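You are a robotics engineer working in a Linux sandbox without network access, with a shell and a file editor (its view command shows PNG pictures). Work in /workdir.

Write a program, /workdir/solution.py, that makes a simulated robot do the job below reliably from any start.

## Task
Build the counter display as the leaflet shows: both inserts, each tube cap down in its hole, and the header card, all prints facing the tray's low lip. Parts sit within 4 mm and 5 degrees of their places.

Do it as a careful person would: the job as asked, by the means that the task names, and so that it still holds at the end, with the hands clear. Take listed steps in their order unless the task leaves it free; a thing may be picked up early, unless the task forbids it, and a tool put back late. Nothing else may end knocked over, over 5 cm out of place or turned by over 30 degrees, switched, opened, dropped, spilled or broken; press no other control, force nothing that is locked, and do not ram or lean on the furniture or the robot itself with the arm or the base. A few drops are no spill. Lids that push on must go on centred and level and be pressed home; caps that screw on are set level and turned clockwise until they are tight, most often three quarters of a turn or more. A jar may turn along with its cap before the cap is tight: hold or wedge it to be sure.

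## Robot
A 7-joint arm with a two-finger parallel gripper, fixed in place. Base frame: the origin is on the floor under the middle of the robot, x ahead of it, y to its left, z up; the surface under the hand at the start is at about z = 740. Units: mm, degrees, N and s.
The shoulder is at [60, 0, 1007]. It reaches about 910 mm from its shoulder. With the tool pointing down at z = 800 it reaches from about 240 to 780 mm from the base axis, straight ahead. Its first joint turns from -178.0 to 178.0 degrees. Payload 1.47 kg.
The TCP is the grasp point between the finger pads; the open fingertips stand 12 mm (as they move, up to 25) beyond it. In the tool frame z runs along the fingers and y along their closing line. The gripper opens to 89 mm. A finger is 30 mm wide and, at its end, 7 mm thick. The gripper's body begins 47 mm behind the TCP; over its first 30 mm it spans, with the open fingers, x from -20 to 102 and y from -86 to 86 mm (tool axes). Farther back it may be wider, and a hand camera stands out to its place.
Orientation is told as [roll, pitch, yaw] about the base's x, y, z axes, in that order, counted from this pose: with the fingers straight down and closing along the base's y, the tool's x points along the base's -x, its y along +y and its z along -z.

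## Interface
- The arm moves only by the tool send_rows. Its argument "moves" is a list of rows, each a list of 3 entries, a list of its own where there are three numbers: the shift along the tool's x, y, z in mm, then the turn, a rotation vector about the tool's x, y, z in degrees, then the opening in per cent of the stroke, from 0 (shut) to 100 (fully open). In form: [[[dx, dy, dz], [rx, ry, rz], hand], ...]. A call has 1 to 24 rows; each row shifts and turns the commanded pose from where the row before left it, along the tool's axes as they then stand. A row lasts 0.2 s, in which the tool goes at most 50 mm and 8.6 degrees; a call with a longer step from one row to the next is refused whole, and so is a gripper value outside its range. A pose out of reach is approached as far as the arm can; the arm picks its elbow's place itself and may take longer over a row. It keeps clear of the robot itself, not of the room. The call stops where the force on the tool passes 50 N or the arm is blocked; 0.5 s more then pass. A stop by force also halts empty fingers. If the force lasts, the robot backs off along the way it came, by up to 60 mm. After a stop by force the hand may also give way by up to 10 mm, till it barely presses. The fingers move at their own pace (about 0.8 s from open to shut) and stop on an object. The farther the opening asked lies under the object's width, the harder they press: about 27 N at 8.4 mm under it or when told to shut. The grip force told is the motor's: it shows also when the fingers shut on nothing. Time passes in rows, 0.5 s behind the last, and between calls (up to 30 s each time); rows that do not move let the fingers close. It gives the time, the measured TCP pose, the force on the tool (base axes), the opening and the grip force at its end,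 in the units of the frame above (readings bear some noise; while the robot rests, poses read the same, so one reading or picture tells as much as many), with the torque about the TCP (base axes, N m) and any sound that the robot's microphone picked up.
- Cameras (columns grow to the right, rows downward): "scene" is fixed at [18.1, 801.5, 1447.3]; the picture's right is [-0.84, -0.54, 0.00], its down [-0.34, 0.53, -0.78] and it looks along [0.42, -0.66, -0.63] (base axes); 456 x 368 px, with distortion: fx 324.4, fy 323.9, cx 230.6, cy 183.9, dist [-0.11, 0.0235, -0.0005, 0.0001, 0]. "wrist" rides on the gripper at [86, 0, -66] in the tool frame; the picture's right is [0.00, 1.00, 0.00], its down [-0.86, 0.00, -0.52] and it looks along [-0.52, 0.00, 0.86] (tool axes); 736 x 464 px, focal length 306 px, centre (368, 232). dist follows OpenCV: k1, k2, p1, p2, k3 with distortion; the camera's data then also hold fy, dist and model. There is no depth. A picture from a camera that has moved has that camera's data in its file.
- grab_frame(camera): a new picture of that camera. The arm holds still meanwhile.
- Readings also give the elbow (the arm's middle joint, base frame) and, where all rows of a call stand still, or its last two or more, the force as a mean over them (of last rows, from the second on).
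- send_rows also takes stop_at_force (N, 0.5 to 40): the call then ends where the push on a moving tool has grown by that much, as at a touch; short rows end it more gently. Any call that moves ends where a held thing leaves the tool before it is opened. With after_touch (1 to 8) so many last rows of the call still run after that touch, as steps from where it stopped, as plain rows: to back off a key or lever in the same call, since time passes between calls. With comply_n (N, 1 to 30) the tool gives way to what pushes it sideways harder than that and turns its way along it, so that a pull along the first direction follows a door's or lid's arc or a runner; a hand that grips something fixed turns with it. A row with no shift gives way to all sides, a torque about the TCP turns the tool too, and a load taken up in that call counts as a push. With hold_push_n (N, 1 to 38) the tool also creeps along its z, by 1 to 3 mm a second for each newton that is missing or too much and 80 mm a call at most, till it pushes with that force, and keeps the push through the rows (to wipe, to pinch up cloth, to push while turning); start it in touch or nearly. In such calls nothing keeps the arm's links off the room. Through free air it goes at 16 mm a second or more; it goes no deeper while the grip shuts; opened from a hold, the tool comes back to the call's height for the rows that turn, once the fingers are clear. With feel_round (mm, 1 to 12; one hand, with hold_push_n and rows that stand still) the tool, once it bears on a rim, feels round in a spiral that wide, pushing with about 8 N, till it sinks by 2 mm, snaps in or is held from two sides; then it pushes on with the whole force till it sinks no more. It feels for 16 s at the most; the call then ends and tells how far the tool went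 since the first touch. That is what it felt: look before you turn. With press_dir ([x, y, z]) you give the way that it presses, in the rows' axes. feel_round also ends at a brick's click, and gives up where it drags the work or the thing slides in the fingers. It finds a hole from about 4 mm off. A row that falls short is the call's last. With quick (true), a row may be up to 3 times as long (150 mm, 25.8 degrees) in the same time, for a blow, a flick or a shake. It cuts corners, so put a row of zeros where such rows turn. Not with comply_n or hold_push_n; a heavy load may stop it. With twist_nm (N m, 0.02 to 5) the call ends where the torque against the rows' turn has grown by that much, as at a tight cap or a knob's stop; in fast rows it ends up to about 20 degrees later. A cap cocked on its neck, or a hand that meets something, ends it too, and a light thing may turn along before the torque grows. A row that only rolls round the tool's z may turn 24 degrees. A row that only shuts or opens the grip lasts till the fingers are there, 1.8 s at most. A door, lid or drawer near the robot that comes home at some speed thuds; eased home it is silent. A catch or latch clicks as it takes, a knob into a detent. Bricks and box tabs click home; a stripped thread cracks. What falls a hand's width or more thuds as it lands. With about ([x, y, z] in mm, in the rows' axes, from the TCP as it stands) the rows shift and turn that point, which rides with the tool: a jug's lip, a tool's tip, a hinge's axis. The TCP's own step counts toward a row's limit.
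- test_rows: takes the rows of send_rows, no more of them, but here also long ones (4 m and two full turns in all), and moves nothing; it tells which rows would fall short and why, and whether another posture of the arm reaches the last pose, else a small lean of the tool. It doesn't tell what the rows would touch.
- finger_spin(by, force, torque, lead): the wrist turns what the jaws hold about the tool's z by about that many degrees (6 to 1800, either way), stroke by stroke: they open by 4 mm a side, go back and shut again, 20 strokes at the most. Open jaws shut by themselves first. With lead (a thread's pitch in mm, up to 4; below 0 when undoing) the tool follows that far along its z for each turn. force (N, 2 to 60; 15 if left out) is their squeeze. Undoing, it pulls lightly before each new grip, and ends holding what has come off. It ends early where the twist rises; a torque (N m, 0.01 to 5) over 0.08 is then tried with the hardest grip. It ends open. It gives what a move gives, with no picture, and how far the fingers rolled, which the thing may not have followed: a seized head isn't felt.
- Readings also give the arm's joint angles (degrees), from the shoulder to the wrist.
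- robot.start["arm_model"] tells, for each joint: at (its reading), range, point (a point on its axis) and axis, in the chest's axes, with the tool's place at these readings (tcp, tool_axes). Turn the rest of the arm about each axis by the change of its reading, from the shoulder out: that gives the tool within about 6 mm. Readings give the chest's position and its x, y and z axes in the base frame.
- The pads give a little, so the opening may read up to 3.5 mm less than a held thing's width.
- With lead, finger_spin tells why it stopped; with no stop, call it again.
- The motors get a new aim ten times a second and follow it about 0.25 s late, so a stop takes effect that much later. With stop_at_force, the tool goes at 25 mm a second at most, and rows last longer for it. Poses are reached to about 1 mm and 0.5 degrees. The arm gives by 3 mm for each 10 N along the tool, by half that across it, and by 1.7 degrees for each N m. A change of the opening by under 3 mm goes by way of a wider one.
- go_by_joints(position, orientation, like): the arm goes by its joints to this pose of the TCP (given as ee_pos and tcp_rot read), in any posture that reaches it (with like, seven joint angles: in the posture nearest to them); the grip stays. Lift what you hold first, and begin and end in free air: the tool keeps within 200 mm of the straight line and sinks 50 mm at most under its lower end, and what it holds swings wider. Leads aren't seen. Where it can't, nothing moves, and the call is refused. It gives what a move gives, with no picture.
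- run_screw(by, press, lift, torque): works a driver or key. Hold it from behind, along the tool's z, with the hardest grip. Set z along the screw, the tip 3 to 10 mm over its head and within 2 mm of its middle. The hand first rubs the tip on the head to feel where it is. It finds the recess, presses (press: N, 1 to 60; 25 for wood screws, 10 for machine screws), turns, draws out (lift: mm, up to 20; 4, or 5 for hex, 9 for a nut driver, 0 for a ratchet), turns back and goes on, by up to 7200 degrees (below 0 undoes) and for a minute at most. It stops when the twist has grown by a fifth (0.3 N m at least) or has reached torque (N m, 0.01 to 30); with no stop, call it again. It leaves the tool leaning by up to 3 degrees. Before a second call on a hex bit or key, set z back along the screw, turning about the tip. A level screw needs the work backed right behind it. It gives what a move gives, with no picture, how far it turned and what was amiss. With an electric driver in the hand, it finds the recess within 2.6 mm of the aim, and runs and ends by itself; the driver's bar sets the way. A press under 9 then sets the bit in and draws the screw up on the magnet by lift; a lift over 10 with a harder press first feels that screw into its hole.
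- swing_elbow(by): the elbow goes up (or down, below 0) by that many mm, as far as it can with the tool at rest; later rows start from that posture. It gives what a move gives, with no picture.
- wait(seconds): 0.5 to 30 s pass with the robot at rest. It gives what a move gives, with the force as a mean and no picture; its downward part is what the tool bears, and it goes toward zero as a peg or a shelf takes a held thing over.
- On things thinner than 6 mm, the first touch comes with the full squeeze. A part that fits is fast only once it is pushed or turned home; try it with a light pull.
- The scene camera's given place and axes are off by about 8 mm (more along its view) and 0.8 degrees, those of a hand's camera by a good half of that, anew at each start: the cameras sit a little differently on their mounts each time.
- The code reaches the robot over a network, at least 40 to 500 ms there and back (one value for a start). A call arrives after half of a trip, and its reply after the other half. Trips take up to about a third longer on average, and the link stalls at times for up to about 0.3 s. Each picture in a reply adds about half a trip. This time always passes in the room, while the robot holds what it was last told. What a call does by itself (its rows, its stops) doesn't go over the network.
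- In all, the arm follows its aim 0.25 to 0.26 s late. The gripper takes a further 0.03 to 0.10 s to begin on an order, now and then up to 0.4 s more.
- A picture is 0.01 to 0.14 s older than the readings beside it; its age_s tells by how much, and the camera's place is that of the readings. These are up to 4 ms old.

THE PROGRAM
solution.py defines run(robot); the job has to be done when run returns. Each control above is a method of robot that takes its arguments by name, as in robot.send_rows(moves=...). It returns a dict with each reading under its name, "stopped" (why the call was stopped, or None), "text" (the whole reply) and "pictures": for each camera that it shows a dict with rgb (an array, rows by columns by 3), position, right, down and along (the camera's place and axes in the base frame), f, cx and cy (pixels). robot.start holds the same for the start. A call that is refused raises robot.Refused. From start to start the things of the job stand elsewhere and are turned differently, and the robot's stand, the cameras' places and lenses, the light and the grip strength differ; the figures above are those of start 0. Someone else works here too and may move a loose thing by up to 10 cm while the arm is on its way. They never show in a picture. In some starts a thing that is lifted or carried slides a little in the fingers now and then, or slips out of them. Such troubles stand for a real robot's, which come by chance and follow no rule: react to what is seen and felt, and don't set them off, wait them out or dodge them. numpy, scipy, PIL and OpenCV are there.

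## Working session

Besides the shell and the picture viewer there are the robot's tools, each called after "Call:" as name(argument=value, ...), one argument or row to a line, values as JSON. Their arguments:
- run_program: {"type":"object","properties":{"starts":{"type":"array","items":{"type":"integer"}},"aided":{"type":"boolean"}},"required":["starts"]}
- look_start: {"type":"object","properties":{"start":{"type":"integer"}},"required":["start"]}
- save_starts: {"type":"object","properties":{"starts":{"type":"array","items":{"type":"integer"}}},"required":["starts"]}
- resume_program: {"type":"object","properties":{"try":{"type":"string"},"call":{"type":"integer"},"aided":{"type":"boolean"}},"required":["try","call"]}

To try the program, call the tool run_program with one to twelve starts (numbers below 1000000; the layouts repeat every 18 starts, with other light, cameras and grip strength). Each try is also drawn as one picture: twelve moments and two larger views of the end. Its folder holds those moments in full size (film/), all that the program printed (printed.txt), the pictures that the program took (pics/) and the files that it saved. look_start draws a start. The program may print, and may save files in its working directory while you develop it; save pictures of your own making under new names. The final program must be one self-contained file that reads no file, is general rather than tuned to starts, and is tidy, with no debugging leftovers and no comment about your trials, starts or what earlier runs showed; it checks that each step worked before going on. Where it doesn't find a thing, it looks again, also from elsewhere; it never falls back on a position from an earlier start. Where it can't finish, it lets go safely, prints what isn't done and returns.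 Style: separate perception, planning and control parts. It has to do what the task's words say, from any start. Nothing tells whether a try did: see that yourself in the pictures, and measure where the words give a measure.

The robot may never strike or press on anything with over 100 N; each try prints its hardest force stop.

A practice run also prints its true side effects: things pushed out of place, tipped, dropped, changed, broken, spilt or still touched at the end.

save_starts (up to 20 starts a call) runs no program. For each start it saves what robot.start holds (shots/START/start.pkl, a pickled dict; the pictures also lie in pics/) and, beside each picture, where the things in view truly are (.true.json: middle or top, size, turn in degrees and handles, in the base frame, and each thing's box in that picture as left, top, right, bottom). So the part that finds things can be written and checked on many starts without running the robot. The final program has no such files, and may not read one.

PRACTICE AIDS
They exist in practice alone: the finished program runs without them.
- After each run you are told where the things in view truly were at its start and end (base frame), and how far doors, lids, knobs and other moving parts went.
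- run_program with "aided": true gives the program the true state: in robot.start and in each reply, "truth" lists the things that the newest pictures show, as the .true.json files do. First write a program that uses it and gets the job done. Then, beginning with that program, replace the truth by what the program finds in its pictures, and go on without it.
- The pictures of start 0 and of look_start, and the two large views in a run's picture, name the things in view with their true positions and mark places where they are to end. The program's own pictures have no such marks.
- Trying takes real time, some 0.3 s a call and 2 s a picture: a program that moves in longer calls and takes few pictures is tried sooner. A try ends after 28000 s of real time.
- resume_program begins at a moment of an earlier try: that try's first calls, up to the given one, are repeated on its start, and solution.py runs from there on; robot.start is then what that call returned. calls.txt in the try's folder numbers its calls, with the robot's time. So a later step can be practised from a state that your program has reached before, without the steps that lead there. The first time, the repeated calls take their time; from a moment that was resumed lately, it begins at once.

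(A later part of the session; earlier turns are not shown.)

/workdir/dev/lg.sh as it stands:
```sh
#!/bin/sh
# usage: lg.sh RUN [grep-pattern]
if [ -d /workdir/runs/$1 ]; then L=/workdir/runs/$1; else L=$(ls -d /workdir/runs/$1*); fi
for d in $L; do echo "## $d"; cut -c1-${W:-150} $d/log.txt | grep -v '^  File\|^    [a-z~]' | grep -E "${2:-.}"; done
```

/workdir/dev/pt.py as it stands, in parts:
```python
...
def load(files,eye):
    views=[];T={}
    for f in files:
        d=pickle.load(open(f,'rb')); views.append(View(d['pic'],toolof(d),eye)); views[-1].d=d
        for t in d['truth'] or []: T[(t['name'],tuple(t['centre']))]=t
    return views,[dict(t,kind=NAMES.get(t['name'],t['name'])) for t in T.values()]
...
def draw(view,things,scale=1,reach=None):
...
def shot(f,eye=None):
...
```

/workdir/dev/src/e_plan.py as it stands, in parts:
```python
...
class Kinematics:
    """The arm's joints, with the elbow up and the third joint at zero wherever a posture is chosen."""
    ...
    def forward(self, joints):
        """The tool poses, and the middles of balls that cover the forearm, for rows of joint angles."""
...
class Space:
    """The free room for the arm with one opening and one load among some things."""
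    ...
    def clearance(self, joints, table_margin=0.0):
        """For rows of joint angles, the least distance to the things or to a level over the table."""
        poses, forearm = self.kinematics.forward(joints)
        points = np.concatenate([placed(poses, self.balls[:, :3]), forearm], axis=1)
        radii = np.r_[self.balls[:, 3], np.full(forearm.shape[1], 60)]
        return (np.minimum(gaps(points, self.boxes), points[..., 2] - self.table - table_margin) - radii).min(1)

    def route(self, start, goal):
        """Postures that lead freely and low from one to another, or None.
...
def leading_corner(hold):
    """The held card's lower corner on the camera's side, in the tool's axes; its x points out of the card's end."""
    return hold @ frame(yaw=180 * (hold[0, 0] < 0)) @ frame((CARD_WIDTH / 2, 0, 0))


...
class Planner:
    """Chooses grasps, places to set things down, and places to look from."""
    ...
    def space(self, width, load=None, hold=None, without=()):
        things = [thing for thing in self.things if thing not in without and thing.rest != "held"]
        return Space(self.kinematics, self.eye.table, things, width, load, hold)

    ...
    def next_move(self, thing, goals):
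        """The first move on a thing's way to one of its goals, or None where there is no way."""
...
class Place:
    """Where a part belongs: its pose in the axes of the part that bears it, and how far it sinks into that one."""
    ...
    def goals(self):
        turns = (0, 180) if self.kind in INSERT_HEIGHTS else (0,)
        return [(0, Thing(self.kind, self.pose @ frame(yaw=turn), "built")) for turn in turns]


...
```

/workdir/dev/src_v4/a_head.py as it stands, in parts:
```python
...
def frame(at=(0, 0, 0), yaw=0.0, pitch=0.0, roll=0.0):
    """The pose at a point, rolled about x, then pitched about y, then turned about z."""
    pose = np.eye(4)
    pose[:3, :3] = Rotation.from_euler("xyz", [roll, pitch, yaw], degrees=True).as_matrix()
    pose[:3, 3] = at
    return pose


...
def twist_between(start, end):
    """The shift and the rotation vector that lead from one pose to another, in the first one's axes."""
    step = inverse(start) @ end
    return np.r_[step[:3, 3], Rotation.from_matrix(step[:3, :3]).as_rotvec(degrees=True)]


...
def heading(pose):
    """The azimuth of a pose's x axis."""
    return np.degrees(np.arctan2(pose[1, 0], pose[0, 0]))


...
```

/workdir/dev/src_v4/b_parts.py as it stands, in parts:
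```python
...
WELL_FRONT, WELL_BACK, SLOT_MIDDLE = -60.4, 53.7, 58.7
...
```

```bash
cd /workdir; W=190 dev/lg.sh 032_start36 | awk '/FILL 2/,0' | head -190
```

```text
 104   173 === FILL 2 cream tube [-70.5   0.   36. ]
 104   173 take cream tube lying [ 312.3 -141.5  748.3] -> upright [ 462.  -148.6  790.3] flanks cost 2/0/76
 109   182   refit p019 cream tube True 0.93 moved [ 0.1  0.2 -0.1] err [ 0.5 -0.4  0.3  0.2] tilt 98
 114   190   took w 30.5
 119   199   hold p020 True 0.92 [ 0.2  1.1  4.4  0.4 -0.1  0.1] err [ 0.2 -0.  -0.7 -0. ] tilt 1 w 29.8
 122   206    stop: stopped in row 7: the force on the [481.4, -135.8, 782.1] [0.0, 0.2, 0.2] [0.0, 0.01, 0.0] w 29.8
 124   209 take cream tube upright [ 462.  -148.6  790.3] -> built [499.   74.7 830.3] top cost 0/5/10
 131   226   refit p021 cream tube True 0.77 moved [-1.1 -0.6  4.8] err [-1.2 -0.2  0.3  5. ] tilt 0
 136   233   took w 5.9
 140   238   hold p022 True 0.80 [-0.4 -0.4  0.  -0.2  0.7  0. ] err [ 0.2  1.1  0.5 -0. ] tilt 0 w 5.9
 140   238   display p022 True (np.int64(297), np.float64(0.82)) moved [0.2 0.8] [ 0.3  0.3  0.3 -0.2] [ 0.6  0.1  0.3 -0.3] [-0.1  0.2  0.3 -0.4]
 148   248   dips True [ 0.2  0.1 -4.8] n 8 [-0.4, 0.5, -0.6] [0.01, 0.0, 0.0]
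 149   250    stop: stopped in row 7: the force on the [499.5, 74.6, 889.0] [0.1, 0.1, 0.9] [-0.03, -0.03, -0.01] w 5.9
 149   250   bottoms True 0.1
 149   250   enter True at [0.  0.4 0.1] [0.1, 0.1, 0.9] [-0.03, -0.03, -0.01]
 153   254   display p023 True (np.int64(303), np.float64(0.84)) moved [-0.   0.3] [ 0.3  0.6  0.3 -0.1] [-0.5  0.2  0.3 -0.2] [-0.1  0.6  0.3 -0.3]
 153   254   confirm True err [ 0.1 -0.2  0.3 -0.2] tilt 0
 153   254 === FILL 3 cream tube [-23.5   0.   36. ]
 153   254 take cream tube lying [367.8 531.  748.3] -> upright [487.  426.4 790.3] flanks cost 2/0/54
 158   263   refit p024 cream tube True 0.92 moved [ 0.  -0.4  0.1] err [-0.2 -0.4  0.3 -0.1] tilt 98
 163   271   took w 30.3
 168   281   hold p025 True 0.96 [ 0.3 -0.3 -0.1 -0.4 -0.1  0.1] err [-0.1  0.2 -0.7  0. ] tilt 0 w 30.3
 171   287    stop: stopped in row 6: the force on the [500.4, 408.8, 786.4] [0.8, -0.1, 0.4] [-0.04, 0.0, 0.0] w 30.3
 173   290 take cream tube upright [487.  426.4 790.3] -> built [500.  122.7 830.3] top cost 0/0/16
 178   300   refit p026 cream tube True 0.74 moved [0.  2.6 5.8] err [1.  2.  0.3 5.6] tilt 0
 183   307   took w 5.7
 184   309    stop: stopped in row 7: the held thing left the tool; the commanded pose is now the measured one [517.8, 317.2, 938.7] [1.2, -1.4, -0.2] [0.1, 0.13, 0.02] w 0.0
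 184   309   TROUBLE the arm was stopped
 186   313 FIND cream tube [516.3 319.5 748.3]
 202   341   display p030 True (np.int64(486), np.float64(0.79)) moved [ 1. -1.] [ 1.2 -0.4  0.3 -0.3] [-0.7  0.   0.3 -0.2] [-0.1  0.3  0.3 -0.4]
 202   341   found True upright [492.7 413.  790.3] err [-0.3 -0.   0.3  1. ] tilt 0
 202   341 take cream tube upright [492.7 413.  790.3] -> built [499.8 122.5 830.3] top cost 0/0/15
 207   353   refit p031 cream tube True 0.74 moved [0.3 2.1 6.1] err [-0.   2.1  0.3  7.1] tilt 0
 212   360   took w 6.0
 216   366   hold p032 True 0.83 [-1.  -0.8  0.  -0.5  0.7 -0. ] err [-0.1  0.3  0.5 -0.4] tilt 1 w 6.0
 216   366   display p032 True (np.int64(412), np.float64(0.77)) moved [-0.4 -0.1] [ 0.8 -0.4  0.3 -0.3] [-0.7 -0.2  0.3 -0.3] [-0.3  0.1  0.3 -0.4]
 222   374   dips True [ 0.1  0.1 -4.7] n 6 [-0.5, 0.5, -0.6] [0.0, 0.01, -0.05]
 223   376    stop: stopped in row 8: the force on the [499.9, 122.8, 889.0] [-0.8, 0.3, -0.4] [-0.02, -0.01, -0.01] w 6.0
 223   376   bottoms True 0.1
 223   376   enter True at [ 0.7 -0.1  0.1] [-0.8, 0.3, -0.4] [-0.02, -0.01, -0.01]
 227   380   display p033 True (np.int64(402), np.float64(0.76)) moved [0.3 0.2] [ 1.2 -0.2  0.3 -0.3] [-0.4 -0.   0.3 -0.3] [ 0.   0.3  0.3 -0.4]
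 227   380   confirm True err [ 1.1 -0.4  0.3 -0.3] tilt 0
 227   380 === FILL 4 pink tube [23.5  0.  36. ]
 227   380 take pink tube lying [369.7  -8.2 748.3] -> upright [387.  -23.6 790.3] flanks cost 2/0/59
 232   390   refit p034 pink tube True 0.92 moved [ 0.2  0.1 -0. ] err [-0.1 -0.2  0.3  0.1] tilt 98
 237   398   took w 30.8
 242   407   hold p035 True 0.91 [ 0.1 -0.  -1.2 -0.5  0.1 -0. ] err [-0.2  0.5 -0.3  0.3] tilt 0 w 30.8
 245   412    stop: stopped in row 6: the force on the [388.9, -46.6, 787.0] [-0.4, 0.2, -0.5] [0.01, 0.02, -0.02] w 30.8
 247   415 take pink tube upright [387.  -23.6 790.3] -> built [501.1 169.5 830.3] top cost 0/0/13
 252   425   refit p036 pink tube True 0.80 moved [-1.2 -0.4 -0.1] err [-1.2 -0.   0.3  0.1] tilt 0
 257   432   took w 5.7
 261   440   hold p037 True 0.80 [ 3.2 -0.1  0.  -0.1  0.8 -0. ] err [ 0.4  2.4  4.5 -0.2] tilt 0 w 4.7
 261   440   display p037 True (np.int64(458), np.float64(0.85)) moved [0.  0.2] [ 1.2 -0.1  0.3 -0.2] [-0.4  0.3  0.3 -0.3] [ 0.1  0.6  0.3 -0.4]
 267   448   dips True [ 0.  -0.1 -4.9] n 6 [0.1, 0.5, -0.5] [0.02, 0.01, 0.02]
 268   450    stop: stopped in row 6: the force on the [500.8, 164.8, 893.0] [-0.4, 1.1, 0.2] [0.0, 0.02, 0.0] w 4.7
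 268   450   bottoms True 4.2
 268   450   enter True at [-0.2 -0.2  4.2] [-0.4, 1.1, 0.2] [0.0, 0.02, 0.0]
 272   453   display p038 True (np.int64(415), np.float64(0.85)) moved [-0.2 -0.2] [ 0.9 -0.3  0.3 -0.3] [-0.6 -0.1  0.3 -0.3] [-0.1  0.4  0.3 -0.5]
 272   453   confirm True err [-0.1  1.5  0.3 -0.3] tilt 0
 272   453 === FILL 5 pink tube [70.5  0.  36. ]
 272   453 take pink tube lying [309.1 340.5 748.3] -> upright [337.  326.4 790.3] flanks cost 2/0/58
 277   463   refit p039 pink tube True 0.92 moved [ 0.1 -0.4 -0. ] err [0.1 0.1 0.3 0.3] tilt 98
 282   471   took w 30.1
 287   481   hold p040 True 0.58 [-0.   0.1 -0.3 -0.6  0.2  0.2] err [ 0.   0.6 -0.8  0.6] tilt 1 w 30.1
 290   488    stop: stopped in row 7: the force on the [359.5, 326.2, 786.0] [0.1, 0.1, 0.6] [-0.03, 0.02, 0.01] w 30.1
 292   491 take pink tube upright [337.  326.4 790.3] -> built [502.  216.3 830.3] top cost 0/0/8
 297   500   refit p041 pink tube True 0.74 moved [-1.6  0.5  4.2] err [-1.6 -0.2  0.3  4.4] tilt 0
 302   507   took w 6.0
 306   512   hold p042 True 0.87 [ 0.4 -0.7  0.  -0.4  0.4 -0. ] err [-0.2  1.2  0.1 -0.1] tilt 1 w 6.0
 306   512   display p042 True (np.int64(367), np.float64(0.9)) moved [ 0.2 -0.4] [ 1.1 -0.7  0.3  0. ] [-0.6 -0.1  0.3 -0.2] [-0.   0.5  0.3 -0.4]
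 322   531   dips True [-0.4 -0.1 -4.8] n 16 [-0.3, -0.1, -1.0] [-0.01, 0.01, 0.05]
 323   533    stop: stopped in row 8: the force on the [502.3, 215.0, 889.1] [0.2, -0.6, 0.4] [-0.03, -0.02, 0.0] w 6.0
 323   533   bottoms True 0.2
 323   533   enter True at [-0.2  0.2  0.2] [0.2, -0.6, 0.4] [-0.03, -0.02, 0.0]
 327   537   display p043 True (np.int64(291), np.float64(0.85)) moved [-0.  -0.1] [ 1.1 -0.8  0.3 -0.1] [-0.5 -0.4  0.3 -0.3] [ 0.1  0.3  0.3 -0.4]
 327   537   confirm True err [ 0.1  0.3  0.3 -0.3] tilt 0
 327   537 === FILL 6 pink tube [-70.5   0.   14. ]
 327   537 take pink tube lying [ 406.2 -322.5  748.3] -> upright [ 462.  -273.6  790.3] flanks cost 2/0/54
 332   548   refit p044 pink tube True 0.86 moved [ 0.1  0.3 -0.1] err [ 0.3 -0.3  0.3 -0.3] tilt 98
 337   556   took w 30.3
 341   564   hold p045 True 0.85 [ 0.5 -0.2 -0.1 -0.3 -0.3 -0.2] err [-0.3 -0.8 -0.3 -0.3] tilt 0 w 30.3
 344   570    stop: stopped in row 7: the force on the [449.5, -291.7, 786.5] [-0.1, 0.3, 0.8] [-0.01, 0.0, 0.0] w 30.3
 346   572 take pink tube upright [ 462.  -273.6  790.3] -> built [555.4  73.8 808.3] top cost 0/0/14
 352   584   refit p046 pink tube True 0.88 moved [0.6 0.4 0.5] err [ 0.6 -0.2  0.3  0.3] tilt 0
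 357   591   took w 6.1
 361   599   hold p047 True 0.87 [ 1.8 -0.3  0.  -0.2  1.2  0. ] err [-0.   3.7  5.8 -0.4] tilt 0 w 4.1
 361   599   display p047 True (np.int64(217), np.float64(0.83)) moved [-0.3  0.9] [ 0.8  0.1  0.3 -0.3] [-0.3  0.1  0.3 -0.1] [ 0.2  0.3  0.3 -0.4]
 363   602    stop: stopped in row 4: the force on the [556.0, 69.3, 890.7] [-0.2, 0.1, 0.8] [0.0, -0.07, 0.01] w 4.1
 363   602   dips False [-0.7 -0.6  3.9] n 2 [-0.2, 0.1, 0.8] [0.0, -0.07, 0.01]
 363   602   enter False at [ 0.   0.5 23.9] [-0.2, 0.1, 0.8] [0.0, -0.07, 0.01]
 367   606   hold p048 True 0.83 [-2.4  0.6 -0.1  0.4  0.5  0. ] err [ 0.2  1.3  0.6 -0.4] tilt 0 w 4.1
 367   606   display p048 True (np.int64(230), np.float64(0.85)) moved [ 0.1 -0.1] [ 0.9  0.   0.3 -0.3] [-0.2 -0.1  0.3 -0.2] [ 0.2  0.2  0.3 -0.4]
 373   613   dips True [-0.1 -0.3 -4.4] n 6 [-0.6, -0.4, -1.3] [0.0, -0.01, -0.03]
 374   615    stop: stopped in row 8: the force on the [556.0, 71.1, 873.1] [0.7, 0.3, 1.4] [0.01, 0.0, 0.0] w 4.1
 374   615   bottoms True 0.4
 374   615   enter True at [-0.   0.6  0.4] [0.7, 0.3, 1.4] [0.01, 0.0, 0.0]
 378   619   display p049 True (np.int64(242), np.float64(0.88)) moved [-0.1  0. ] [ 0.9  0.1  0.3 -0.3] [-0.2  0.1  0.3 -0.2] [ 0.2  0.2  0.3 -0.5]
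 378   619   confirm True err [ 0.5 -0.2  0.3 -0.4] tilt 0
 378   619 === FILL 7 green tube [-23.5   0.   14. ]
 378   619 take green tube lying [288.  200.5 748.3] -> upright [337.  201.4 790.3] flanks cost 2/0/70
 383   629   refit p050 green tube True 0.84 moved [ 0.2 -0.3  0. ] err [ 0.2  0.3  0.3 -0.2] tilt 98
 388   638   took w 30.4
 393   647   hold p051 True 0.95 [-0.  -0.1 -1.3 -0.6  0.2 -0. ] err [-0.4 -0.1 -0.4 -0.2] tilt 1 w 30.4
 396   653    stop: stopped in row 7: the force on the [342.3, 222.3, 787.2] [-0.2, -0.8, 0.4] [0.02, -0.01, -0.01] w 30.4
 398   656 take green tube upright [337.  201.4 790.3] -> built [556.6 120.7 808.3] top cost 0/0/14
 404   670   refit p052 green tube True 0.66 moved [-0.2 -1.7  2.8] err [-0.3 -0.3  0.3  2.5] tilt 0
 409   677   took w 6.2
 413   685   hold p053 True 0.93 [ 0.  -0.3  0.  -0.2  0.5 -0. ] err [-0.4  0.4  0.1 -0.5] tilt 0 w 6.2
 413   685   display p053 True (np.int64(295), np.float64(0.89)) moved [-0.1  0.1] [ 0.7  0.2  0.3 -0.4] [-0.2  0.3  0.3 -0.2] [ 0.2  0.2  0.3 -0.5]
 427   701   dips True [-0.2  0.2 -4.8] n 14 [-0.8, -0.6, 0.5] [0.03, 0.02, 0.01]
 428   704    stop: stopped in row 7: the force on the [556.9, 120.2, 866.7] [0.0, -0.1, 0.0] [0.0, -0.02, -0.01] w 6.2
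 428   704   bottoms True -0.2
 428   704   enter True at [ 0.5  0.2 -0.2] [0.0, -0.1, 0.0] [0.0, -0.02, -0.01]
 432   707   display p054 True (np.int64(280), np.float64(0.89)) moved [ 0.3 -0.6] [ 1.  -0.4  0.3 -0.4] [ 0.   0.   0.3 -0.2] [ 0.5  0.1  0.3 -0.4]
 432   707   confirm True err [ 0.9 -0.5  0.3 -0.4] tilt 0
 432   707 === FILL 8 green tube [23.5  0.  14. ]
 432   707 take green tube lying [320.8 442.4 748.3] -> upright [362.  401.4 790.3] flanks cost 2/0/59
 437   717   refit p055 green tube True 0.85 moved [ 0.2 -0.6 -0.1] err [ 0.1 -0.3  0.3 -0.4] tilt 98
 442   725   took w 30.5
 446   733   hold p056 True 0.97 [-0.1  0.3 -0.2 -0.6  0.3 -0.1] err [ 0.2 -0.5 -0.3  0.5] tilt 0 w 30.5
 449   739    stop: stopped in row 7: the force on the [351.7, 421.5, 786.2] [0.3, -0.5, 0.1] [-0.02, -0.02, 0.01] w 30.5
 451   742 take green tube upright [362.  401.4 790.3] -> built [558.1 167.5 808.3] top cost 0/14/12
 457   758   refit p057 green tube True 0.74 moved [ 0.7 -1.3  1.7] err [ 0.6 -0.9  0.3  2.3] tilt 0
 462   765   took w 6.0
 467   775   hold p058 True 0.93 [ 0.2 -0.3  0.  -0.2  0.8 -0. ] err [-0.   1.4  0.4 -0.2] tilt 0 w 6.0
 467   775   display p058 True (np.int64(345), np.float64(0.94)) moved [-0.5  0.4] [ 0.5  0.   0.3 -0.3] [-0.1  0.2  0.3 -0.2] [ 0.2  0.4  0.3 -0.4]
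 483   794   dips True [-0.2 -0.2 -4. ] n 16 [-0.3, 0.1, -0.6] [-0.01, 0.02, -0.01]
 484   796    stop: stopped in row 7: the force on the [557.9, 166.6, 867.2] [0.1, -0.1, -0.6] [-0.01, -0.01, 0.01] w 6.0
 484   796   bottoms True 0.3
 484   796   enter True at [0.4 0.1 0.3] [0.1, -0.1, -0.6] [-0.01, -0.01, 0.01]
 488   800   display p059 True (np.int64(304), np.float64(0.96)) moved [ 0.1 -0.2] [ 0.7 -0.2  0.3 -0.2] [ 0.  -0.   0.3 -0.2] [ 0.4  0.4  0.3 -0.4]
 488   800   confirm True err [-0.1 -0.2  0.3 -0.4] tilt 0
 488   800 === FILL 9 green tube [70.5  0.  14. ]
 488   800 take green tube lying [ 322.7 -220.3  748.3] -> upright [ 362.  -198.6  790.3] flanks cost 2/0/68
 493   809   refit p060 green tube True 0.76 moved [ 0.3 -0.1  0.3] err [-0.1 -0.1  0.3  0.3] tilt 98
 498   817   took w 30.4
 499   821    stop: stopped in row 14: the held thing left the tool; the commanded pose is now the measured one [305.1, -189.6, 831.8] [0.1, -0.4, -0.9] [0.07, -0.02, -0.03] w 19.7
 499   821   TROUBLE the arm was stopped
 501   825 FIND green tube [ 305.2 -189.5  748.3]
 503   830    REFUSED go_by_joints it found no way there; nothing moved
 518   858   found True lying [ 313.8 -141.5  748.3] err [-0.2  0.5  0.3 -0.1] tilt 98
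 518   858 take green tube lying [ 313.8 -141.5  748.3] -> upright [ 362.  -148.6  790.3] flanks cost 2/0/73
 523   872   refit p065 green tube True 0.80 moved [ 0.3 -0.3  0. ] err [ 0.   0.2  0.3 -0.1] tilt 98
 528   880   took w 29.9
 532   888   hold p066 True 0.97 [ 0.1  0.4 -0.3 -0.6  0.1 -0.3] err [-0.   0.4 -0.4 -0.3] tilt 0 w 30.9
 535   894    stop: stopped in row 6: the force on the [360.9, -171.4, 786.2] [0.6, 0.0, 0.4] [0.0, 0.01, 0.0] w 30.9
 537   897 take green tube upright [ 362.  -148.6  790.3] -> built [559.1 214.9 808.3] top cost 0/0/21
 542   906   refit p067 green tube True 0.74 moved [0.3 1.1 1.4] err [0.3 0.5 0.3 1.2] tilt 0
 547   913   took w 6.0
 551   921   hold p068 True 0.87 [-0.8 -0.9  0.  -0.6  0.6  0. ] err [0.4 0.6 0.5 0.4] tilt 0 w 6.0
 551   921   display p068 True (np.int64(252), np.float64(0.94)) moved [-0.3 -0.6] [ 0.4 -0.7  0.3 -0.3] [-0.1 -0.1  0.3 -0.2] [ 0.1  0.3  0.3 -0.5]
 557   929   dips True [ 0.  -0.3 -4.5] n 6 [-0.9, -0.4, -0.6] [-0.03, 0.02, 0.02]
 558   932    stop: stopped in row 8: the force on the [559.3, 214.3, 866.8] [-0.2, -0.3, 0.2] [-0.05, 0.0, 0.01] w 6.0
 558   932   bottoms True -0.1
 558   932   enter True at [-0.2  0.2 -0.1] [-0.2, -0.3, 0.2] [-0.05, 0.0, 0.01]
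 562   935   display p069 True (np.int64(208), np.float64(0.92)) moved [-0.1  0.3] [ 0.3 -0.5  0.3 -0.4] [-0.1  0.1  0.3 -0.2] [ 0.2  0.4  0.3 -0.4]
 562   935   confirm True err [-0.  -0.   0.3 -0.5] tilt 0
 562   935 === FILL 10 card [ 0.  58.7  4. ]
 562   935 take card upright [ 622.6 -160.   848.2] -> built [467.6 145.9 844.3] top cost 10/0/20
 567   948   refit p070 card True 0.55 moved [-0.3 -1.1  0.3] err [ 0.  -0.8  0.2 -0. ] tilt 2
 572   955   took w 3.0
 579   968   hold p071 True 1.00 [-7.8  0.4 -0.7  0.1  2.  -0. ] err [-0.5 -0.5  6.8  0.5] tilt 2 w 3.0
 579   968   display p071 True (np.int64(142), np.float64(0.68)) moved [0.8 0.4] [ 1.1 -0.1  0.3 -0.3] [-0.5 -0.7  0.3 -0.2] [-0.3 -0.3  0.3 -0.1]
 595   987   dips True [ 0.2 -0.6 -4. ] n 16 [0.0, -0.7, 0.0] [0.01, 0.01, 0.03]
 599   993    stop: stopped in row 5: the force on the [467.9, 122.0, 960.3] [-0.5, 0.6, -0.1] [0.02, 0.01, 0.04] w 3.0
 599   993   bottoms False 13.6
 599   993   enter False at [-0.6  0.1 13.6] [-0.5, 0.6, -0.1] [0.02, 0.01, 0.04]
 603   996   hold p072 True 0.94 [-4.9  2.2 -0.4  0.6  1.3 -0. ] err [ 0.3 -1.4  9.8 -0.3] tilt 4 w 3.0
 603   996   display p072 True (np.int64(151), np.float64(0.87)) moved [-0.  -3.5] [1.1 0.4 0.3 0.1] [-0.1 -0.5  0.3 -0.1] [-0.  -0.5  0.3 -0.1]
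 609  1005   dips False [-0.4  0.9 -2.1] n 6 [-1.3, -0.9, 3.4] [0.16, 0.06, 0.0]
 609  1005   enter False at [ 5.3 -1.4 37.5] [-1.3, -0.9, 3.4] [0.16, 0.06, 0.0]
 613  1008   hold p073 True 0.94 [-0.1 -0.3 -0.  -0.1 -0.   0. ] err [ 0.3 -1.  11.1 -0.1] tilt 4 w 3.0
 613  1008   display p073 True (np.int64(154), np.float64(0.89)) moved [-0.1  0.1] [ 0.  -0.5  0.3  0.2] [ 0.3 -0.3  0.3 -0.2] [ 0.2 -0.3  0.3 -0.1]
 615  1011    stop: stopped in row 3: the force on the [469.2, 112.5, 1011.7] [0.1, -0.2, 0.3] [0.02, 0.01, -0.02] w 3.0
 615  1011   dips False [-0.   0.9 26.9] n 2 [0.1, -0.2, 0.3] [0.02, 0.01, -0.02]
 615  1011   enter False at [ 2.  -1.2 65.8] [0.1, -0.2, 0.3] [0.02, 0.01, -0.02]
 619  1015   hold p074 True 0.92 [-0.1  0.3  0.   0.1  0.  -0. ] err [-0.7 -1.1 11.  -0.5] tilt 4 w 3.0
 619  1015   display p074 True (np.int64(153), np.float64(0.84)) moved [-0.1  0.2] [-0.  -0.3  0.3  0.2] [-0.2 -0.1  0.3 -0.1] [ 0.6 -0.4  0.3 -0.3]
 633  1032   dips False [-0.5  0.7 -2.5] n 14 [-0.6, -1.5, 4.9] [0.25, 0.06, 0.02]
 633  1032   enter False at [ 5.6 -1.  37.2] [-0.6, -1.5, 4.9] [0.25, 0.06, 0.02]
 637  1035   hold p075 True 0.93 [ 0.8 -0.6  0.1 -0.2 -0.4  0. ] err [-0.5 -1.4 11.7 -0.5] tilt 4 w 2.6
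 637  1035   display p075 True (np.int64(155), np.float64(0.88)) moved [0.4 0.2] [ 0.4 -0.1  0.3 -0.1] [-0.9 -0.8  0.3 -0.3] [-0.3 -0.1  0.3 -0.5]
 651  1052   dips False [ 2.4  0.6 -1.9] n 14 [0.3, -2.5, 4.9] [0.26, 0.04, -0.02]
 651  1052   enter False at [ 7.4 -0.8 37.6] [0.3, -2.5, 4.9] [0.26, 0.04, -0.02]
 655  1056   hold p076 True 0.97 [ 3.3 -0.8  0.4 -0.2 -1.   0. ] err [-0.  -2.  12.  -0.2] tilt 3 w 2.6
 655  1056   display p076 True (np.int64(152), np.float64(0.85)) moved [0.3 0.8] [ 0.6 -0.3  0.3 -0.2] [-0.5 -1.   0.3 -0.4] [-0.1 -0.7  0.3 -0.6]
 657  1060    stop: stopped in row 6: the force on the [469.8, 113.6, 992.4] [0.6, -0.6, -0.1] [0.03, -0.01, 0.0] w 2.6
 657  1060   dips False [-0.  -0.6  8.6] n 2 [0.6, -0.6, -0.1] [0.03, -0.01, 0.0]
 657  1060   enter False at [ 5.1 -0.3 47.8] [0.6, -0.6, -0.1] [0.03, -0.01, 0.0]
 661  1063   hold p077 True 0.97 [-0.5 -0.2 -0.1 -0.   0.1  0. ] err [-0.4 -1.4 11.3 -0.2] tilt 3 w 2.6
```

```bash
cd /workdir; W=190 dev/lg.sh 032_start36 | awk '/FILL 2/,0' | tail -n +191
```

```text
 661  1063   display p077 True (np.int64(154), np.float64(0.87)) moved [-0.5 -0.3] [ 0.1 -0.6  0.3 -0. ] [-0.8 -0.8  0.3 -0.4] [-0.3 -0.5  0.3 -0.5]
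 677  1083   dips False [ 1.1  1.3 -2.4] n 16 [0.6, -2.2, 4.8] [0.19, 0.04, -0.05]
 677  1083   enter False at [ 6.4 -1.  36.9] [0.6, -2.2, 4.8] [0.19, 0.04, -0.05]
 681  1086   hold p078 True 1.00 [ 3.9 -0.8  0.5 -0.2 -1.2 -0. ] err [-0.5 -2.1 12.5 -0.3] tilt 1 w 2.6
 681  1086   display p078 True (np.int64(154), np.float64(0.86)) moved [0.1 1.4] [ 0.3 -0.2  0.3 -0.3] [ 0.2 -0.5  0.3  0.3] [ 0.7 -0.8  0.3  0.2]
 683  1090    stop: stopped in row 6: the force on the [469.6, 115.0, 985.1] [0.6, 1.1, -0.8] [-0.02, -0.01, -0.02] w 2.6
 683  1090   dips False [ 1.2 -0.6  2.4] n 2 [0.6, 1.1, -0.8] [-0.02, -0.01, -0.02]
 683  1090   enter False at [ 6.2  0.4 41.2] [0.6, 1.1, -0.8] [-0.02, -0.01, -0.02]
 683  1090   TROUBLE it does not go in
 689  1102   hold p079 True 0.73 [ 1.8  0.1  0.1  0.1 -0.1  0. ] err [0.4 0.  8.1 0.1] tilt 2 w 2.6
 691  1105    stop: stopped in row 4: the force on the [634.9, -139.5, 985.6] [0.2, 1.2, -0.2] [-0.04, -0.02, -0.03] w 2.6
 691  1105   TROUBLE the table was not where it was expected
 696  1110   hold p080 True 0.69 [-0.2 -0.4 -0.  -0.1 -0.  -0. ] err [ 0.8  1.   8.3 -0.4] tilt 2 w 2.6
 698  1113    stop: stopped in row 5: the force on the [635.1, -139.8, 985.8] [0.8, -0.1, 1.1] [0.02, 0.0, 0.01] w 2.6
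 698  1113   TROUBLE the table was not where it was expected
 703  1118   hold p081 True 0.69 [ 0.5  0.2  0.   0.1 -0.1  0. ] err [0.6 0.8 8.1 0.1] tilt 2 w 2.6
 705  1122    stop: stopped in row 4: the force on the [634.9, -139.8, 985.6] [-0.4, 0.7, 0.9] [0.03, 0.05, -0.03] w 2.6
 705  1122   TROUBLE the table was not where it was expected
 710  1126   hold p082 True 0.69 [ 0.8 -0.2  0.1 -0.1 -0.2 -0. ] err [0.8 1.1 7.9 0.1] tilt 2 w 2.6
 712  1130    stop: stopped in row 4: the force on the [634.3, -140.2, 986.1] [0.8, 0.1, 0.3] [0.0, 0.03, 0.02] w 2.6
 712  1130   TROUBLE the table was not where it was expected
 717  1135   hold p083 True 0.66 [ 0.5  0.2  0.   0.1 -0.1 -0. ] err [-0.   0.2  8.2  0.1] tilt 2 w 2.6
 719  1138    stop: stopped in row 4: the force on the [633.7, -140.0, 985.3] [0.4, -0.3, 0.3] [-0.01, 0.01, -0.01] w 2.6
 719  1138   TROUBLE the table was not where it was expected
 724  1143   hold p084 True 0.71 [ 0.7 -0.2  0.1 -0.1 -0.2  0. ] err [0.4 0.7 8.  0.1] tilt 2 w 2.6
 726  1146    stop: stopped in row 4: the force on the [634.1, -139.9, 985.9] [-0.5, 0.2, 0.2] [0.0, 0.01, 0.04] w 2.6
 726  1146   TROUBLE the table was not where it was expected
 731  1151   hold p085 True 0.68 [ 1.4  0.5  0.1  0.2 -0.3  0. ] err [-0.5 -0.6  8.7  0.1] tilt 2 w 2.6
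 734  1157    stop: stopped in row 3: the force on the [634.6, -139.1, 960.6] [0.6, 0.4, 0.0] [-0.05, -0.04, -0.02] w 2.6
 736  1160 take card upright [ 622.  -160.8  848.2] -> built [468.6 145.2 844.3] top cost 10/0/20
 741  1170   refit p086 card True 0.68 moved [ 0.1  1.6 -0.2] err [-0.6 -0.4  0.2 -0.2] tilt 2
 746  1177   took w 0.2
 747  1178    stop: stopped in row 1: the held thing left the tool; the commanded pose is now the measured one [634.9, -138.7, 984.1] [-0.1, -0.1, -0.6] [0.01, 0.02, 0.04] w 0.2
 747  1178   TROUBLE the arm was stopped
 748  1180 FIND card [ 632.3 -136.2  848.2]
 765  1210   found True upright [ 629.1 -157.6  848.3] err [ 1.1  0.4  0.3 -0.5] tilt 0
 765  1210 take card upright [ 629.1 -157.6  848.3] -> built [468.6 145.2 844.3] top cost 10/0/21
 771  1226   refit p091 card True 0.81 moved [-1.5  0.2  0.1] err [-0.1  0.3  0.3 -0.4] tilt 0
 776  1233   took w 2.8
 783  1248   hold p092 True 0.99 [ 4.3  0.1 -0.4  0.  -1.3 -0. ] err [-0.3  1.1  3.8 -0.2] tilt 1 w 2.8
 783  1248   display p092 True (np.int64(114), np.float64(0.66)) moved [ 0.6 -0.9] [ 0.9 -1.2  0.3 -0. ] [0.3 0.4 0.3 0.3] [ 0.   0.4  0.3 -0.2]
 793  1261   dips True [ 0.5  0.4 -3.9] n 10 [-0.3, -0.1, -0.1] [0.01, 0.02, -0.03]
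 797  1267    stop: stopped in row 8: the force on the [469.7, 169.2, 949.7] [-0.6, -0.4, 0.1] [0.1, 0.08, -0.02] w 2.8
 797  1267   bottoms True 3.0
 797  1267   enter True at [0.2 0.2 3.1] [-0.6, -0.4, 0.1] [0.1, 0.08, -0.02]
 801  1271   display p093 True (np.int64(150), np.float64(0.54)) moved [-0.  -0.7] [ 0.8 -0.9  0.3  0.3] [ 1.2 -0.2  0.3  0.3] [-0.8  0.5  0.3  0.4]
 801  1271   refit p093 card True 0.92 moved [-0.6  0.7 -0.5] err [ 0.5  0.5  0.3 -0.2] tilt 0
 801  1271   confirm True err [ 0.5  0.5  0.3 -0.2] tilt 0
```

```bash
cd /workdir; cat dev/crops.py; python3 - <<'E'
exec(open('/workdir/dev/pt.py').read())
for k in range(69,94):
    d=pickle.load(open('runs/032_start36/p%03d.pkl'%k,'rb'))
    print(k,d['call'],[(t['kind'][:5],t['centre'],t['yaw'],t.get('tilt')) for t in d['truth'] if t['kind'] in('cream tube','card','tray')])
E
```

```text
exec(open('/workdir/dev/pt.py').read())
# crops.py RUN half scale cols k... : crops around the tray
run,half,sc,cols=sys.argv[1],int(sys.argv[2]),float(sys.argv[3]),int(sys.argv[4]); ims=[]
for k in sys.argv[5:]:
    v=shot(glob.glob('/workdir/runs/%s*/p%03d.pkl'%(run,int(k)))[0]); c=v.project(v.get('tray').middle[None]+(0,0,40))[0].astype(int)
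    im=cv2.copyMakeBorder(v.d['pic']['rgb'][:,:,::-1],400,400,400,400,0)[c[1]+400-half:c[1]+400+half,c[0]+400-half:c[0]+400+half]
    im=cv2.resize(im,None,fx=sc,fy=sc,interpolation=cv2.INTER_CUBIC); cv2.putText(im,k,(4,14),0,0.5,(0,255,255),1); ims.append(im)
while len(ims)%cols: ims.append(0*ims[0])
cv2.imwrite('/workdir/view/a.png',np.vstack([np.hstack(ims[i:i+cols]) for i in range(0,len(ims),cols)]))
69 562 [('tray', [526.0, 145.0, 759.0], 89.0, 0), ('card', [622.0, -160.0, 848.0], -130.0, 2), ('cream', [499.0, 123.0, 830.0], 89.0, 0), ('cream', [499.0, 76.0, 830.0], 89.0, 0)]
70 567 [('tray', [526.0, 145.0, 759.0], 89.0, 0), ('card', [622.0, -160.0, 848.0], -130.0, 2), ('cream', [499.0, 123.0, 830.0], 89.0, 0), ('cream', [499.0, 76.0, 830.0], 89.0, 0)]
71 579 [('tray', [526.0, 145.0, 759.0], 89.0, 0), ('card', [475.0, 142.0, 903.0], 88.0, 2), ('cream', [499.0, 123.0, 830.0], 89.0, 0), ('cream', [499.0, 76.0, 830.0], 89.0, 0)]
72 603 [('tray', [526.0, 141.0, 759.0], 89.0, 0), ('card', [473.0, 141.0, 899.0], 89.0, 4), ('cream', [500.0, 119.0, 830.0], 89.0, 0), ('cream', [499.0, 72.0, 830.0], 89.0, 0)]
73 613 [('tray', [527.0, 142.0, 759.0], 89.0, 0), ('card', [473.0, 140.0, 899.0], 89.0, 4), ('cream', [500.0, 120.0, 830.0], 89.0, 0), ('cream', [499.0, 72.0, 830.0], 89.0, 0)]
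74 619 [('tray', [527.0, 142.0, 759.0], 89.0, 0), ('card', [474.0, 140.0, 899.0], 89.0, 4), ('cream', [501.0, 120.0, 830.0], 89.0, 0), ('cream', [500.0, 72.0, 830.0], 89.0, 0)]
75 637 [('tray', [527.0, 142.0, 759.0], 89.0, 0), ('card', [474.0, 140.0, 899.0], 89.0, 4), ('cream', [501.0, 120.0, 830.0], 89.0, 0), ('cream', [500.0, 73.0, 830.0], 89.0, 0)]
76 655 [('tray', [527.0, 143.0, 759.0], 89.0, 0), ('card', [474.0, 143.0, 899.0], 89.0, 3), ('cream', [501.0, 121.0, 830.0], 89.0, 0), ('cream', [500.0, 73.0, 830.0], 88.0, 0)]
77 661 [('tray', [527.0, 143.0, 759.0], 89.0, 0), ('card', [474.0, 142.0, 900.0], 89.0, 3), ('cream', [501.0, 121.0, 830.0], 89.0, 0), ('cream', [500.0, 73.0, 830.0], 88.0, 0)]
78 681 [('tray', [527.0, 144.0, 759.0], 89.0, 0), ('card', [475.0, 145.0, 900.0], 89.0, 1), ('cream', [501.0, 122.0, 830.0], 88.0, 0), ('cream', [500.0, 75.0, 830.0], 88.0, 0)]
79 689 [('tray', [527.0, 144.0, 759.0], 89.0, 0), ('card', [621.0, -162.0, 885.0], -130.0, 2), ('cream', [501.0, 122.0, 830.0], 88.0, 0), ('cream', [500.0, 75.0, 830.0], 88.0, 0)]
80 696 [('tray', [527.0, 144.0, 759.0], 89.0, 0), ('card', [621.0, -161.0, 885.0], -130.0, 2), ('cream', [501.0, 122.0, 830.0], 88.0, 0), ('cream', [500.0, 75.0, 830.0], 88.0, 0)]
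81 703 [('tray', [527.0, 144.0, 759.0], 89.0, 0), ('card', [621.0, -162.0, 885.0], -130.0, 2), ('cream', [501.0, 122.0, 830.0], 88.0, 0), ('cream', [500.0, 75.0, 830.0], 88.0, 0)]
82 710 [('tray', [527.0, 144.0, 759.0], 89.0, 0), ('card', [621.0, -162.0, 885.0], -130.0, 2), ('cream', [501.0, 122.0, 830.0], 88.0, 0), ('cream', [500.0, 75.0, 830.0], 88.0, 0)]
83 717 [('tray', [527.0, 144.0, 759.0], 89.0, 0), ('card', [622.0, -162.0, 885.0], -130.0, 2), ('cream', [501.0, 122.0, 830.0], 88.0, 0), ('cream', [500.0, 75.0, 830.0], 88.0, 0)]
84 724 [('tray', [527.0, 144.0, 759.0], 89.0, 0), ('card', [621.0, -162.0, 885.0], -130.0, 2), ('cream', [501.0, 122.0, 830.0], 88.0, 0), ('cream', [500.0, 75.0, 830.0], 88.0, 0)]
85 731 [('tray', [527.0, 144.0, 759.0], 89.0, 0), ('card', [623.0, -161.0, 885.0], -130.0, 2), ('cream', [501.0, 122.0, 830.0], 88.0, 0), ('cream', [500.0, 75.0, 830.0], 88.0, 0)]
86 741 [('tray', [527.0, 144.0, 759.0], 89.0, 0), ('card', [623.0, -159.0, 848.0], -130.0, 2), ('cream', [501.0, 122.0, 830.0], 88.0, 0), ('cream', [500.0, 75.0, 830.0], 88.0, 0)]
87 752 [('tray', [527.0, 144.0, 759.0], 89.0, 0), ('card', [628.0, -158.0, 848.0], -130.0, 0), ('cream', [501.0, 122.0, 830.0], 88.0, 0), ('cream', [500.0, 75.0, 830.0], 88.0, 0)]
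88 756 [('tray', [527.0, 144.0, 759.0], 89.0, 0), ('card', [628.0, -158.0, 848.0], -130.0, 0), ('cream', [501.0, 122.0, 830.0], 88.0, 0), ('cream', [500.0, 75.0, 830.0], 88.0, 0)]
89 760 [('tray', [527.0, 144.0, 759.0], 89.0, 0), ('card', [628.0, -158.0, 848.0], -130.0, 0), ('cream', [501.0, 122.0, 830.0], 88.0, 0), ('cream', [500.0, 75.0, 830.0], 88.0, 0)]
90 765 [('tray', [527.0, 144.0, 759.0], 89.0, 0), ('card', [628.0, -158.0, 848.0], -130.0, 0), ('cream', [501.0, 122.0, 830.0], 88.0, 0), ('cream', [500.0, 75.0, 830.0], 88.0, 0)]
91 771 [('tray', [527.0, 144.0, 759.0], 89.0, 0), ('card', [628.0, -158.0, 848.0], -130.0, 0), ('cream', [501.0, 122.0, 830.0], 88.0, 0), ('cream', [500.0, 75.0, 830.0], 88.0, 0)]
92 783 [('tray', [527.0, 144.0, 759.0], 89.0, 0), ('card', [476.0, 146.0, 906.0], 89.0, 1), ('cream', [501.0, 122.0, 830.0], 88.0, 0), ('cream', [500.0, 74.0, 830.0], 77.0, 0)]
93 801 [('tray', [527.0, 143.0, 759.0], 89.0, 0), ('card', [468.0, 143.0, 844.0], 89.0, 0), ('cream', [501.0, 122.0, 830.0], 89.0, 0), ('cream', [501.0, 74.0, 830.0], 77.0, 0)]
```

```bash
cd /workdir; python3 - <<'E'
exec(open('/workdir/dev/pt.py').read())
ims=[]
for k in (71,72,92):
    v=shot('runs/032_start36/p%03d.pkl'%k)
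    print(k,twist_between(frame(roll=180),v.d['hold']), v.d['hold'][:3,3], leading_corner(v.d['hold'])[:3,3], [t for t in v.truth if t['kind']=='card'])
    im=draw(v,[v.held],2,4); ims.append(im[100:900,500:980])
cv2.imwrite('view/a.png',np.hstack(ims))
E
sed -n 775,786p runs/032_start36/calls.txt | cut -c1-200
```

```text
71 [ -25.      0.   -202.45    0.      0.   -180.  ] [-25.     0.   202.45] [ 69.5    0.   202.45] [{'name': 'header card', 'centre': [475.0, 142.0, 903.0], 'size': [189.0, 3.0, 200.0], 'yaw': 88.0, 'tilt': 2, 'foot_top_z': [799.0, 1007.0], 'kind': 'card'}]
72 [ -17.21   -0.39 -203.16   -3.19    0.1   179.93] [-17.21   0.39 203.16] [ 77.23   0.45 199.81] [{'name': 'header card', 'centre': [473.0, 141.0, 899.0], 'size': [189.0, 3.0, 200.0], 'yaw': 89.0, 'tilt': 4, 'foot_top_z': [793.0, 1005.0], 'kind': 'card'}]
92 [ -25.      0.   -202.45    0.      0.      0.  ] [-25.    -0.   202.45] [ 69.5    0.   202.45] [{'name': 'header card', 'centre': [476.0, 146.0, 906.0], 'size': [189.0, 3.0, 200.0], 'yaw': 89.0, 'tilt': 1, 'foot_top_z': [804.0, 1008.0], 'kind': 'card'}]
775 1233.3 s send_rows
776 1239.4 s send_rows
777 1243.5 s send_rows
778 1245.0 s go_by_joints
779 1246.0 s send_rows
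780 1247.0 s go_by_joints
781 1248.2 s wait
782 1248.5 s grab_frame
783 1250.0 s go_by_joints
784 1251.9 s send_rows
785 1252.9 s go_by_joints
786 1254.2 s wait
```

View /workdir/view/a.png

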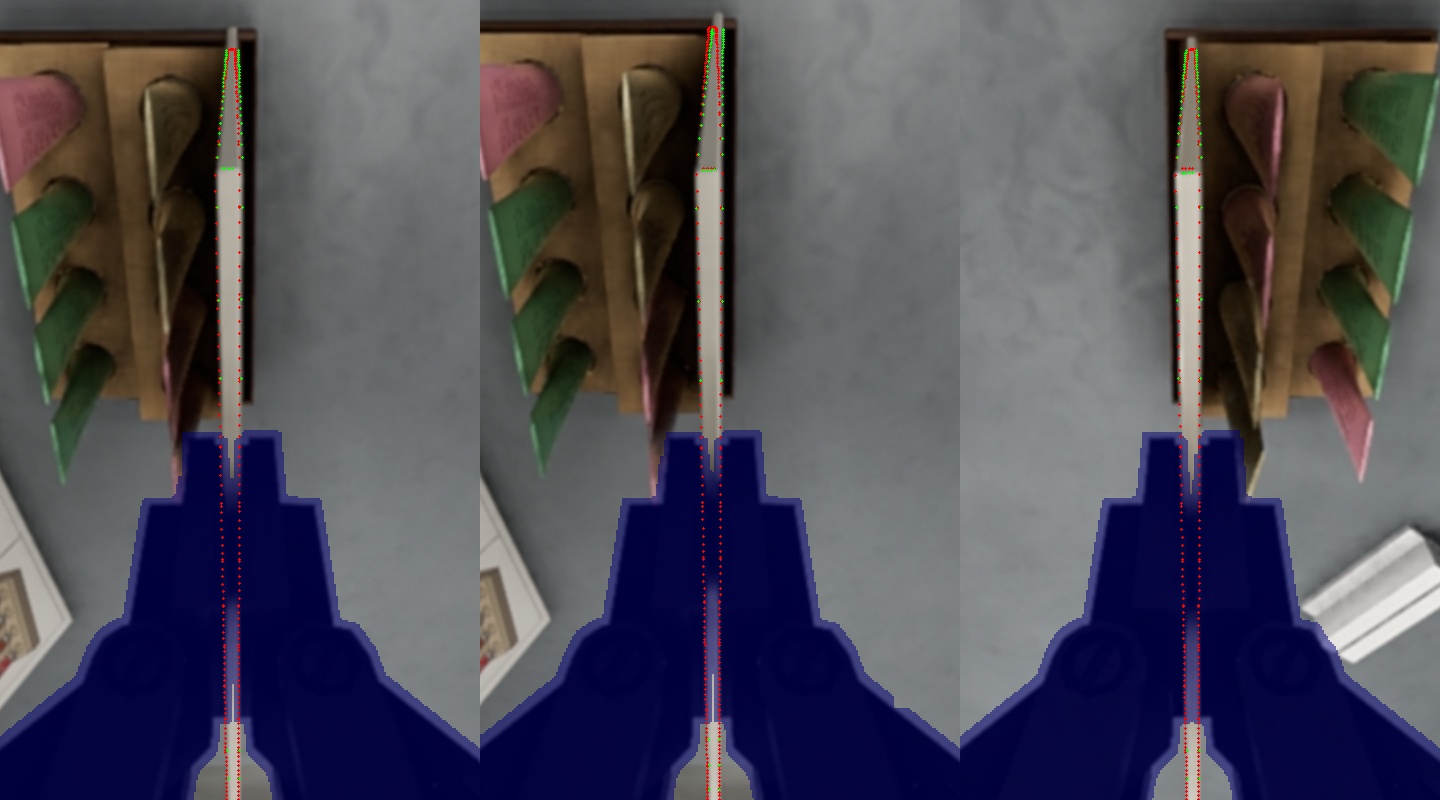

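```bash
cd /workdir; cat > /tmp/r.py <<'E'
exec(open('/workdir/dev/pt.py').read())
v=shot('runs/032_start36/p091.pkl'); st=pickle.load(open('runs/032_start36/state10.pk','rb'))
kin=Kinematics(np.add(st['start']['chest position'],st['start']['arm_model']['point'][0]))
W=v.things; P=Planner(kin,v.eye,W); P.ground=st['ground']; card=v.get('card'); tray=v.get('tray')
print([t.kind for t in W])
place=Place('card',tray,frame((0,SLOT_MIDDLE,4)),34); m=P.next_move(card,place.goals()); print(m.grasp.hold.round(1),m.pick.before,m.put.before)
card.rest='held'; sp=P.space(3,card,m.grasp.hold); r=sp.route(m.pick.before,m.put.before); print(r)
tube=min([t for t in W if t.is_tube],key=lambda t:np.linalg.norm(t.middle-(500,74,830)))
s2=Space(kin,740,[tube],3,card,m.grasp.hold); s3=Space(kin,740,[tube],3)
for a,b in zip(r,r[1:]):
    js=np.linspace(a,b,15); ps=kin.forward(js)[0]@m.grasp.hold
    for p,c,c3,j in zip(ps,s2.clearance(js),s3.clearance(js),js): print(p[:3,3].round(),round(heading(p)),'%.0f %.0f'%(c,c3),j.round())
    print()
E
python3 /tmp/r.py; ls runs/032_start36/film | head -20
```

```text
['leaflet', 'tin', 'card', 'tray', 'tall insert', 'low insert', 'cream tube', 'cream tube', 'pink tube', 'pink tube', 'pink tube', 'green tube', 'green tube', 'green tube', 'block', 'obstacle', 'obstacle', 'obstacle', 'obstacle', 'obstacle', 'obstacle']
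[[  1.    0.    0.  -25. ]
 [ -0.   -1.   -0.   -0. ]
 [ -0.   -0.   -1.  202.5]
 [  0.    0.    0.    1. ]] [-17.69  20.99   0.    86.72  -0.09  72.18 112.86] [ 22.56  -6.55   0.   116.59   0.    69.96 -66.11]
[[-17.69  20.99   0.    86.72  -0.09  72.18 112.86]
 [  9.28   2.97   0.    90.67  -0.03  86.33  -7.06]
 [ 22.56  -6.39   0.   100.87   0.    85.52 -66.11]
 [ 22.56  -6.55   0.   116.59   0.    69.96 -66.11]]
[ 629. -158.  782.] -131 41 70 [-18.  21.   0.  87.  -0.  72. 113.]
[ 626. -135.  792.] -120 50 70 [-16.  20.   0.  87.  -0.  73. 104.]
[ 622. -113.  801.] -110 60 70 [-14.  18.   0.  87.  -0.  74.  96.]
[616. -92. 810.] -99 69 70 [-12.  17.   0.  88.  -0.  75.  87.]
[609. -72. 820.] -89 70 70 [-10.  16.   0.  88.  -0.  76.  79.]
[602. -53. 829.] -78 70 70 [-8. 15.  0. 88. -0. 77. 70.]
[593. -35. 838.] -68 44 70 [-6. 13.  0. 88. -0. 78. 61.]
[585. -19. 846.] -57 22 70 [-4. 12.  0. 89. -0. 79. 53.]
[576.  -3. 855.] -47 2 70 [-2. 11.  0. 89. -0. 80. 44.]
[566.  11. 863.] -36 -3 70 [-0.  9.  0. 89. -0. 81. 36.]
[557.  25. 872.] -26 3 70 [ 2.  8.  0. 90. -0. 82. 27.]
[547.  38. 880.] -15 2 70 [ 3.  7.  0. 90. -0. 83. 19.]
[538.  50. 888.] -5 6 70 [ 5.  6.  0. 90. -0. 84. 10.]
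[529.  61. 896.] 6 14 70 [ 7.  4.  0. 90. -0. 85.  2.]
[520.  72. 903.] 16 22 70 [ 9.  3.  0. 91. -0. 86. -7.]

[520.  72. 903.] 16 22 70 [ 9.  3.  0. 91. -0. 86. -7.]
[516.  77. 904.] 22 22 70 [ 10.   2.   0.  91.  -0.  86. -11.]
[512.  83. 904.] 27 22 70 [ 11.   2.   0.  92.  -0.  86. -15.]
[509.  88. 904.] 32 23 70 [ 12.   1.   0.  93.  -0.  86. -20.]
[505.  93. 905.] 37 23 70 [ 13.   0.   0.  94.  -0.  86. -24.]
[501.  98. 905.] 42 23 70 [ 14.  -0.   0.  94.  -0.  86. -28.]
[498. 103. 905.] 47 24 70 [ 15.  -1.   0.  95.  -0.  86. -32.]
[494. 108. 905.] 53 25 70 [ 16.  -2.   0.  96.  -0.  86. -37.]
[490. 113. 905.] 58 28 70 [ 17.  -2.   0.  96.  -0.  86. -41.]
[487. 119. 905.] 63 30 70 [ 18.  -3.   0.  97.  -0.  86. -45.]
[483. 124. 906.] 68 31 70 [ 19.  -4.   0.  98.  -0.  86. -49.]
[480. 129. 906.] 73 33 70 [ 20.  -4.   0.  99.  -0.  86. -53.]
[476. 134. 905.] 78 35 70 [ 21.  -5.   0.  99.  -0.  86. -58.]
[472. 140. 905.] 83 35 70 [ 22.  -6.   0. 100.  -0.  86. -62.]
[469. 145. 905.] 89 34 70 [ 23.  -6.   0. 101.   0.  86. -66.]

[469. 145. 905.] 89 34 70 [ 23.  -6.   0. 101.   0.  86. -66.]
[469. 145. 899.] 89 29 70 [ 23.  -6.   0. 102.   0.  84. -66.]
[470. 146. 892.] 89 25 70 [ 23.  -6.   0. 103.   0.  83. -66.]
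[471. 146. 885.] 89 23 70 [ 23.  -6.   0. 104.   0.  82. -66.]
[471. 146. 878.] 89 22 70 [ 23.  -6.   0. 105.   0.  81. -66.]
[471. 146. 871.] 89 21 70 [ 23.  -6.   0. 106.   0.  80. -66.]
[472. 146. 865.] 89 21 70 [ 23.  -6.   0. 108.   0.  79. -66.]
[472. 146. 858.] 89 21 70 [ 23.  -6.   0. 109.   0.  78. -66.]
[472. 146. 851.] 89 21 70 [ 23.  -6.   0. 110.   0.  77. -66.]
[471. 146. 844.] 89 18 70 [ 23.  -6.   0. 111.   0.  76. -66.]
[471. 146. 837.] 89 17 70 [ 23.  -7.   0. 112.   0.  74. -66.]
[471. 146. 831.] 89 17 70 [ 23.  -7.   0. 113.   0.  73. -66.]
[470. 146. 824.] 89 18 70 [ 23.  -7.   0. 114.   0.  72. -66.]
[469. 145. 817.] 89 18 70 [ 23.  -7.   0. 115.   0.  71. -66.]
[469. 145. 810.] 89 19 70 [ 23.  -7.   0. 117.   0.  70. -66.]

00_0s.png
01_47s.png
02_90s.png
03_149s.png
04_209s.png
05_297s.png
06_411s.png
07_574s.png
08_757s.png
09_942s.png
10_1102s.png
11_1276s.png
```

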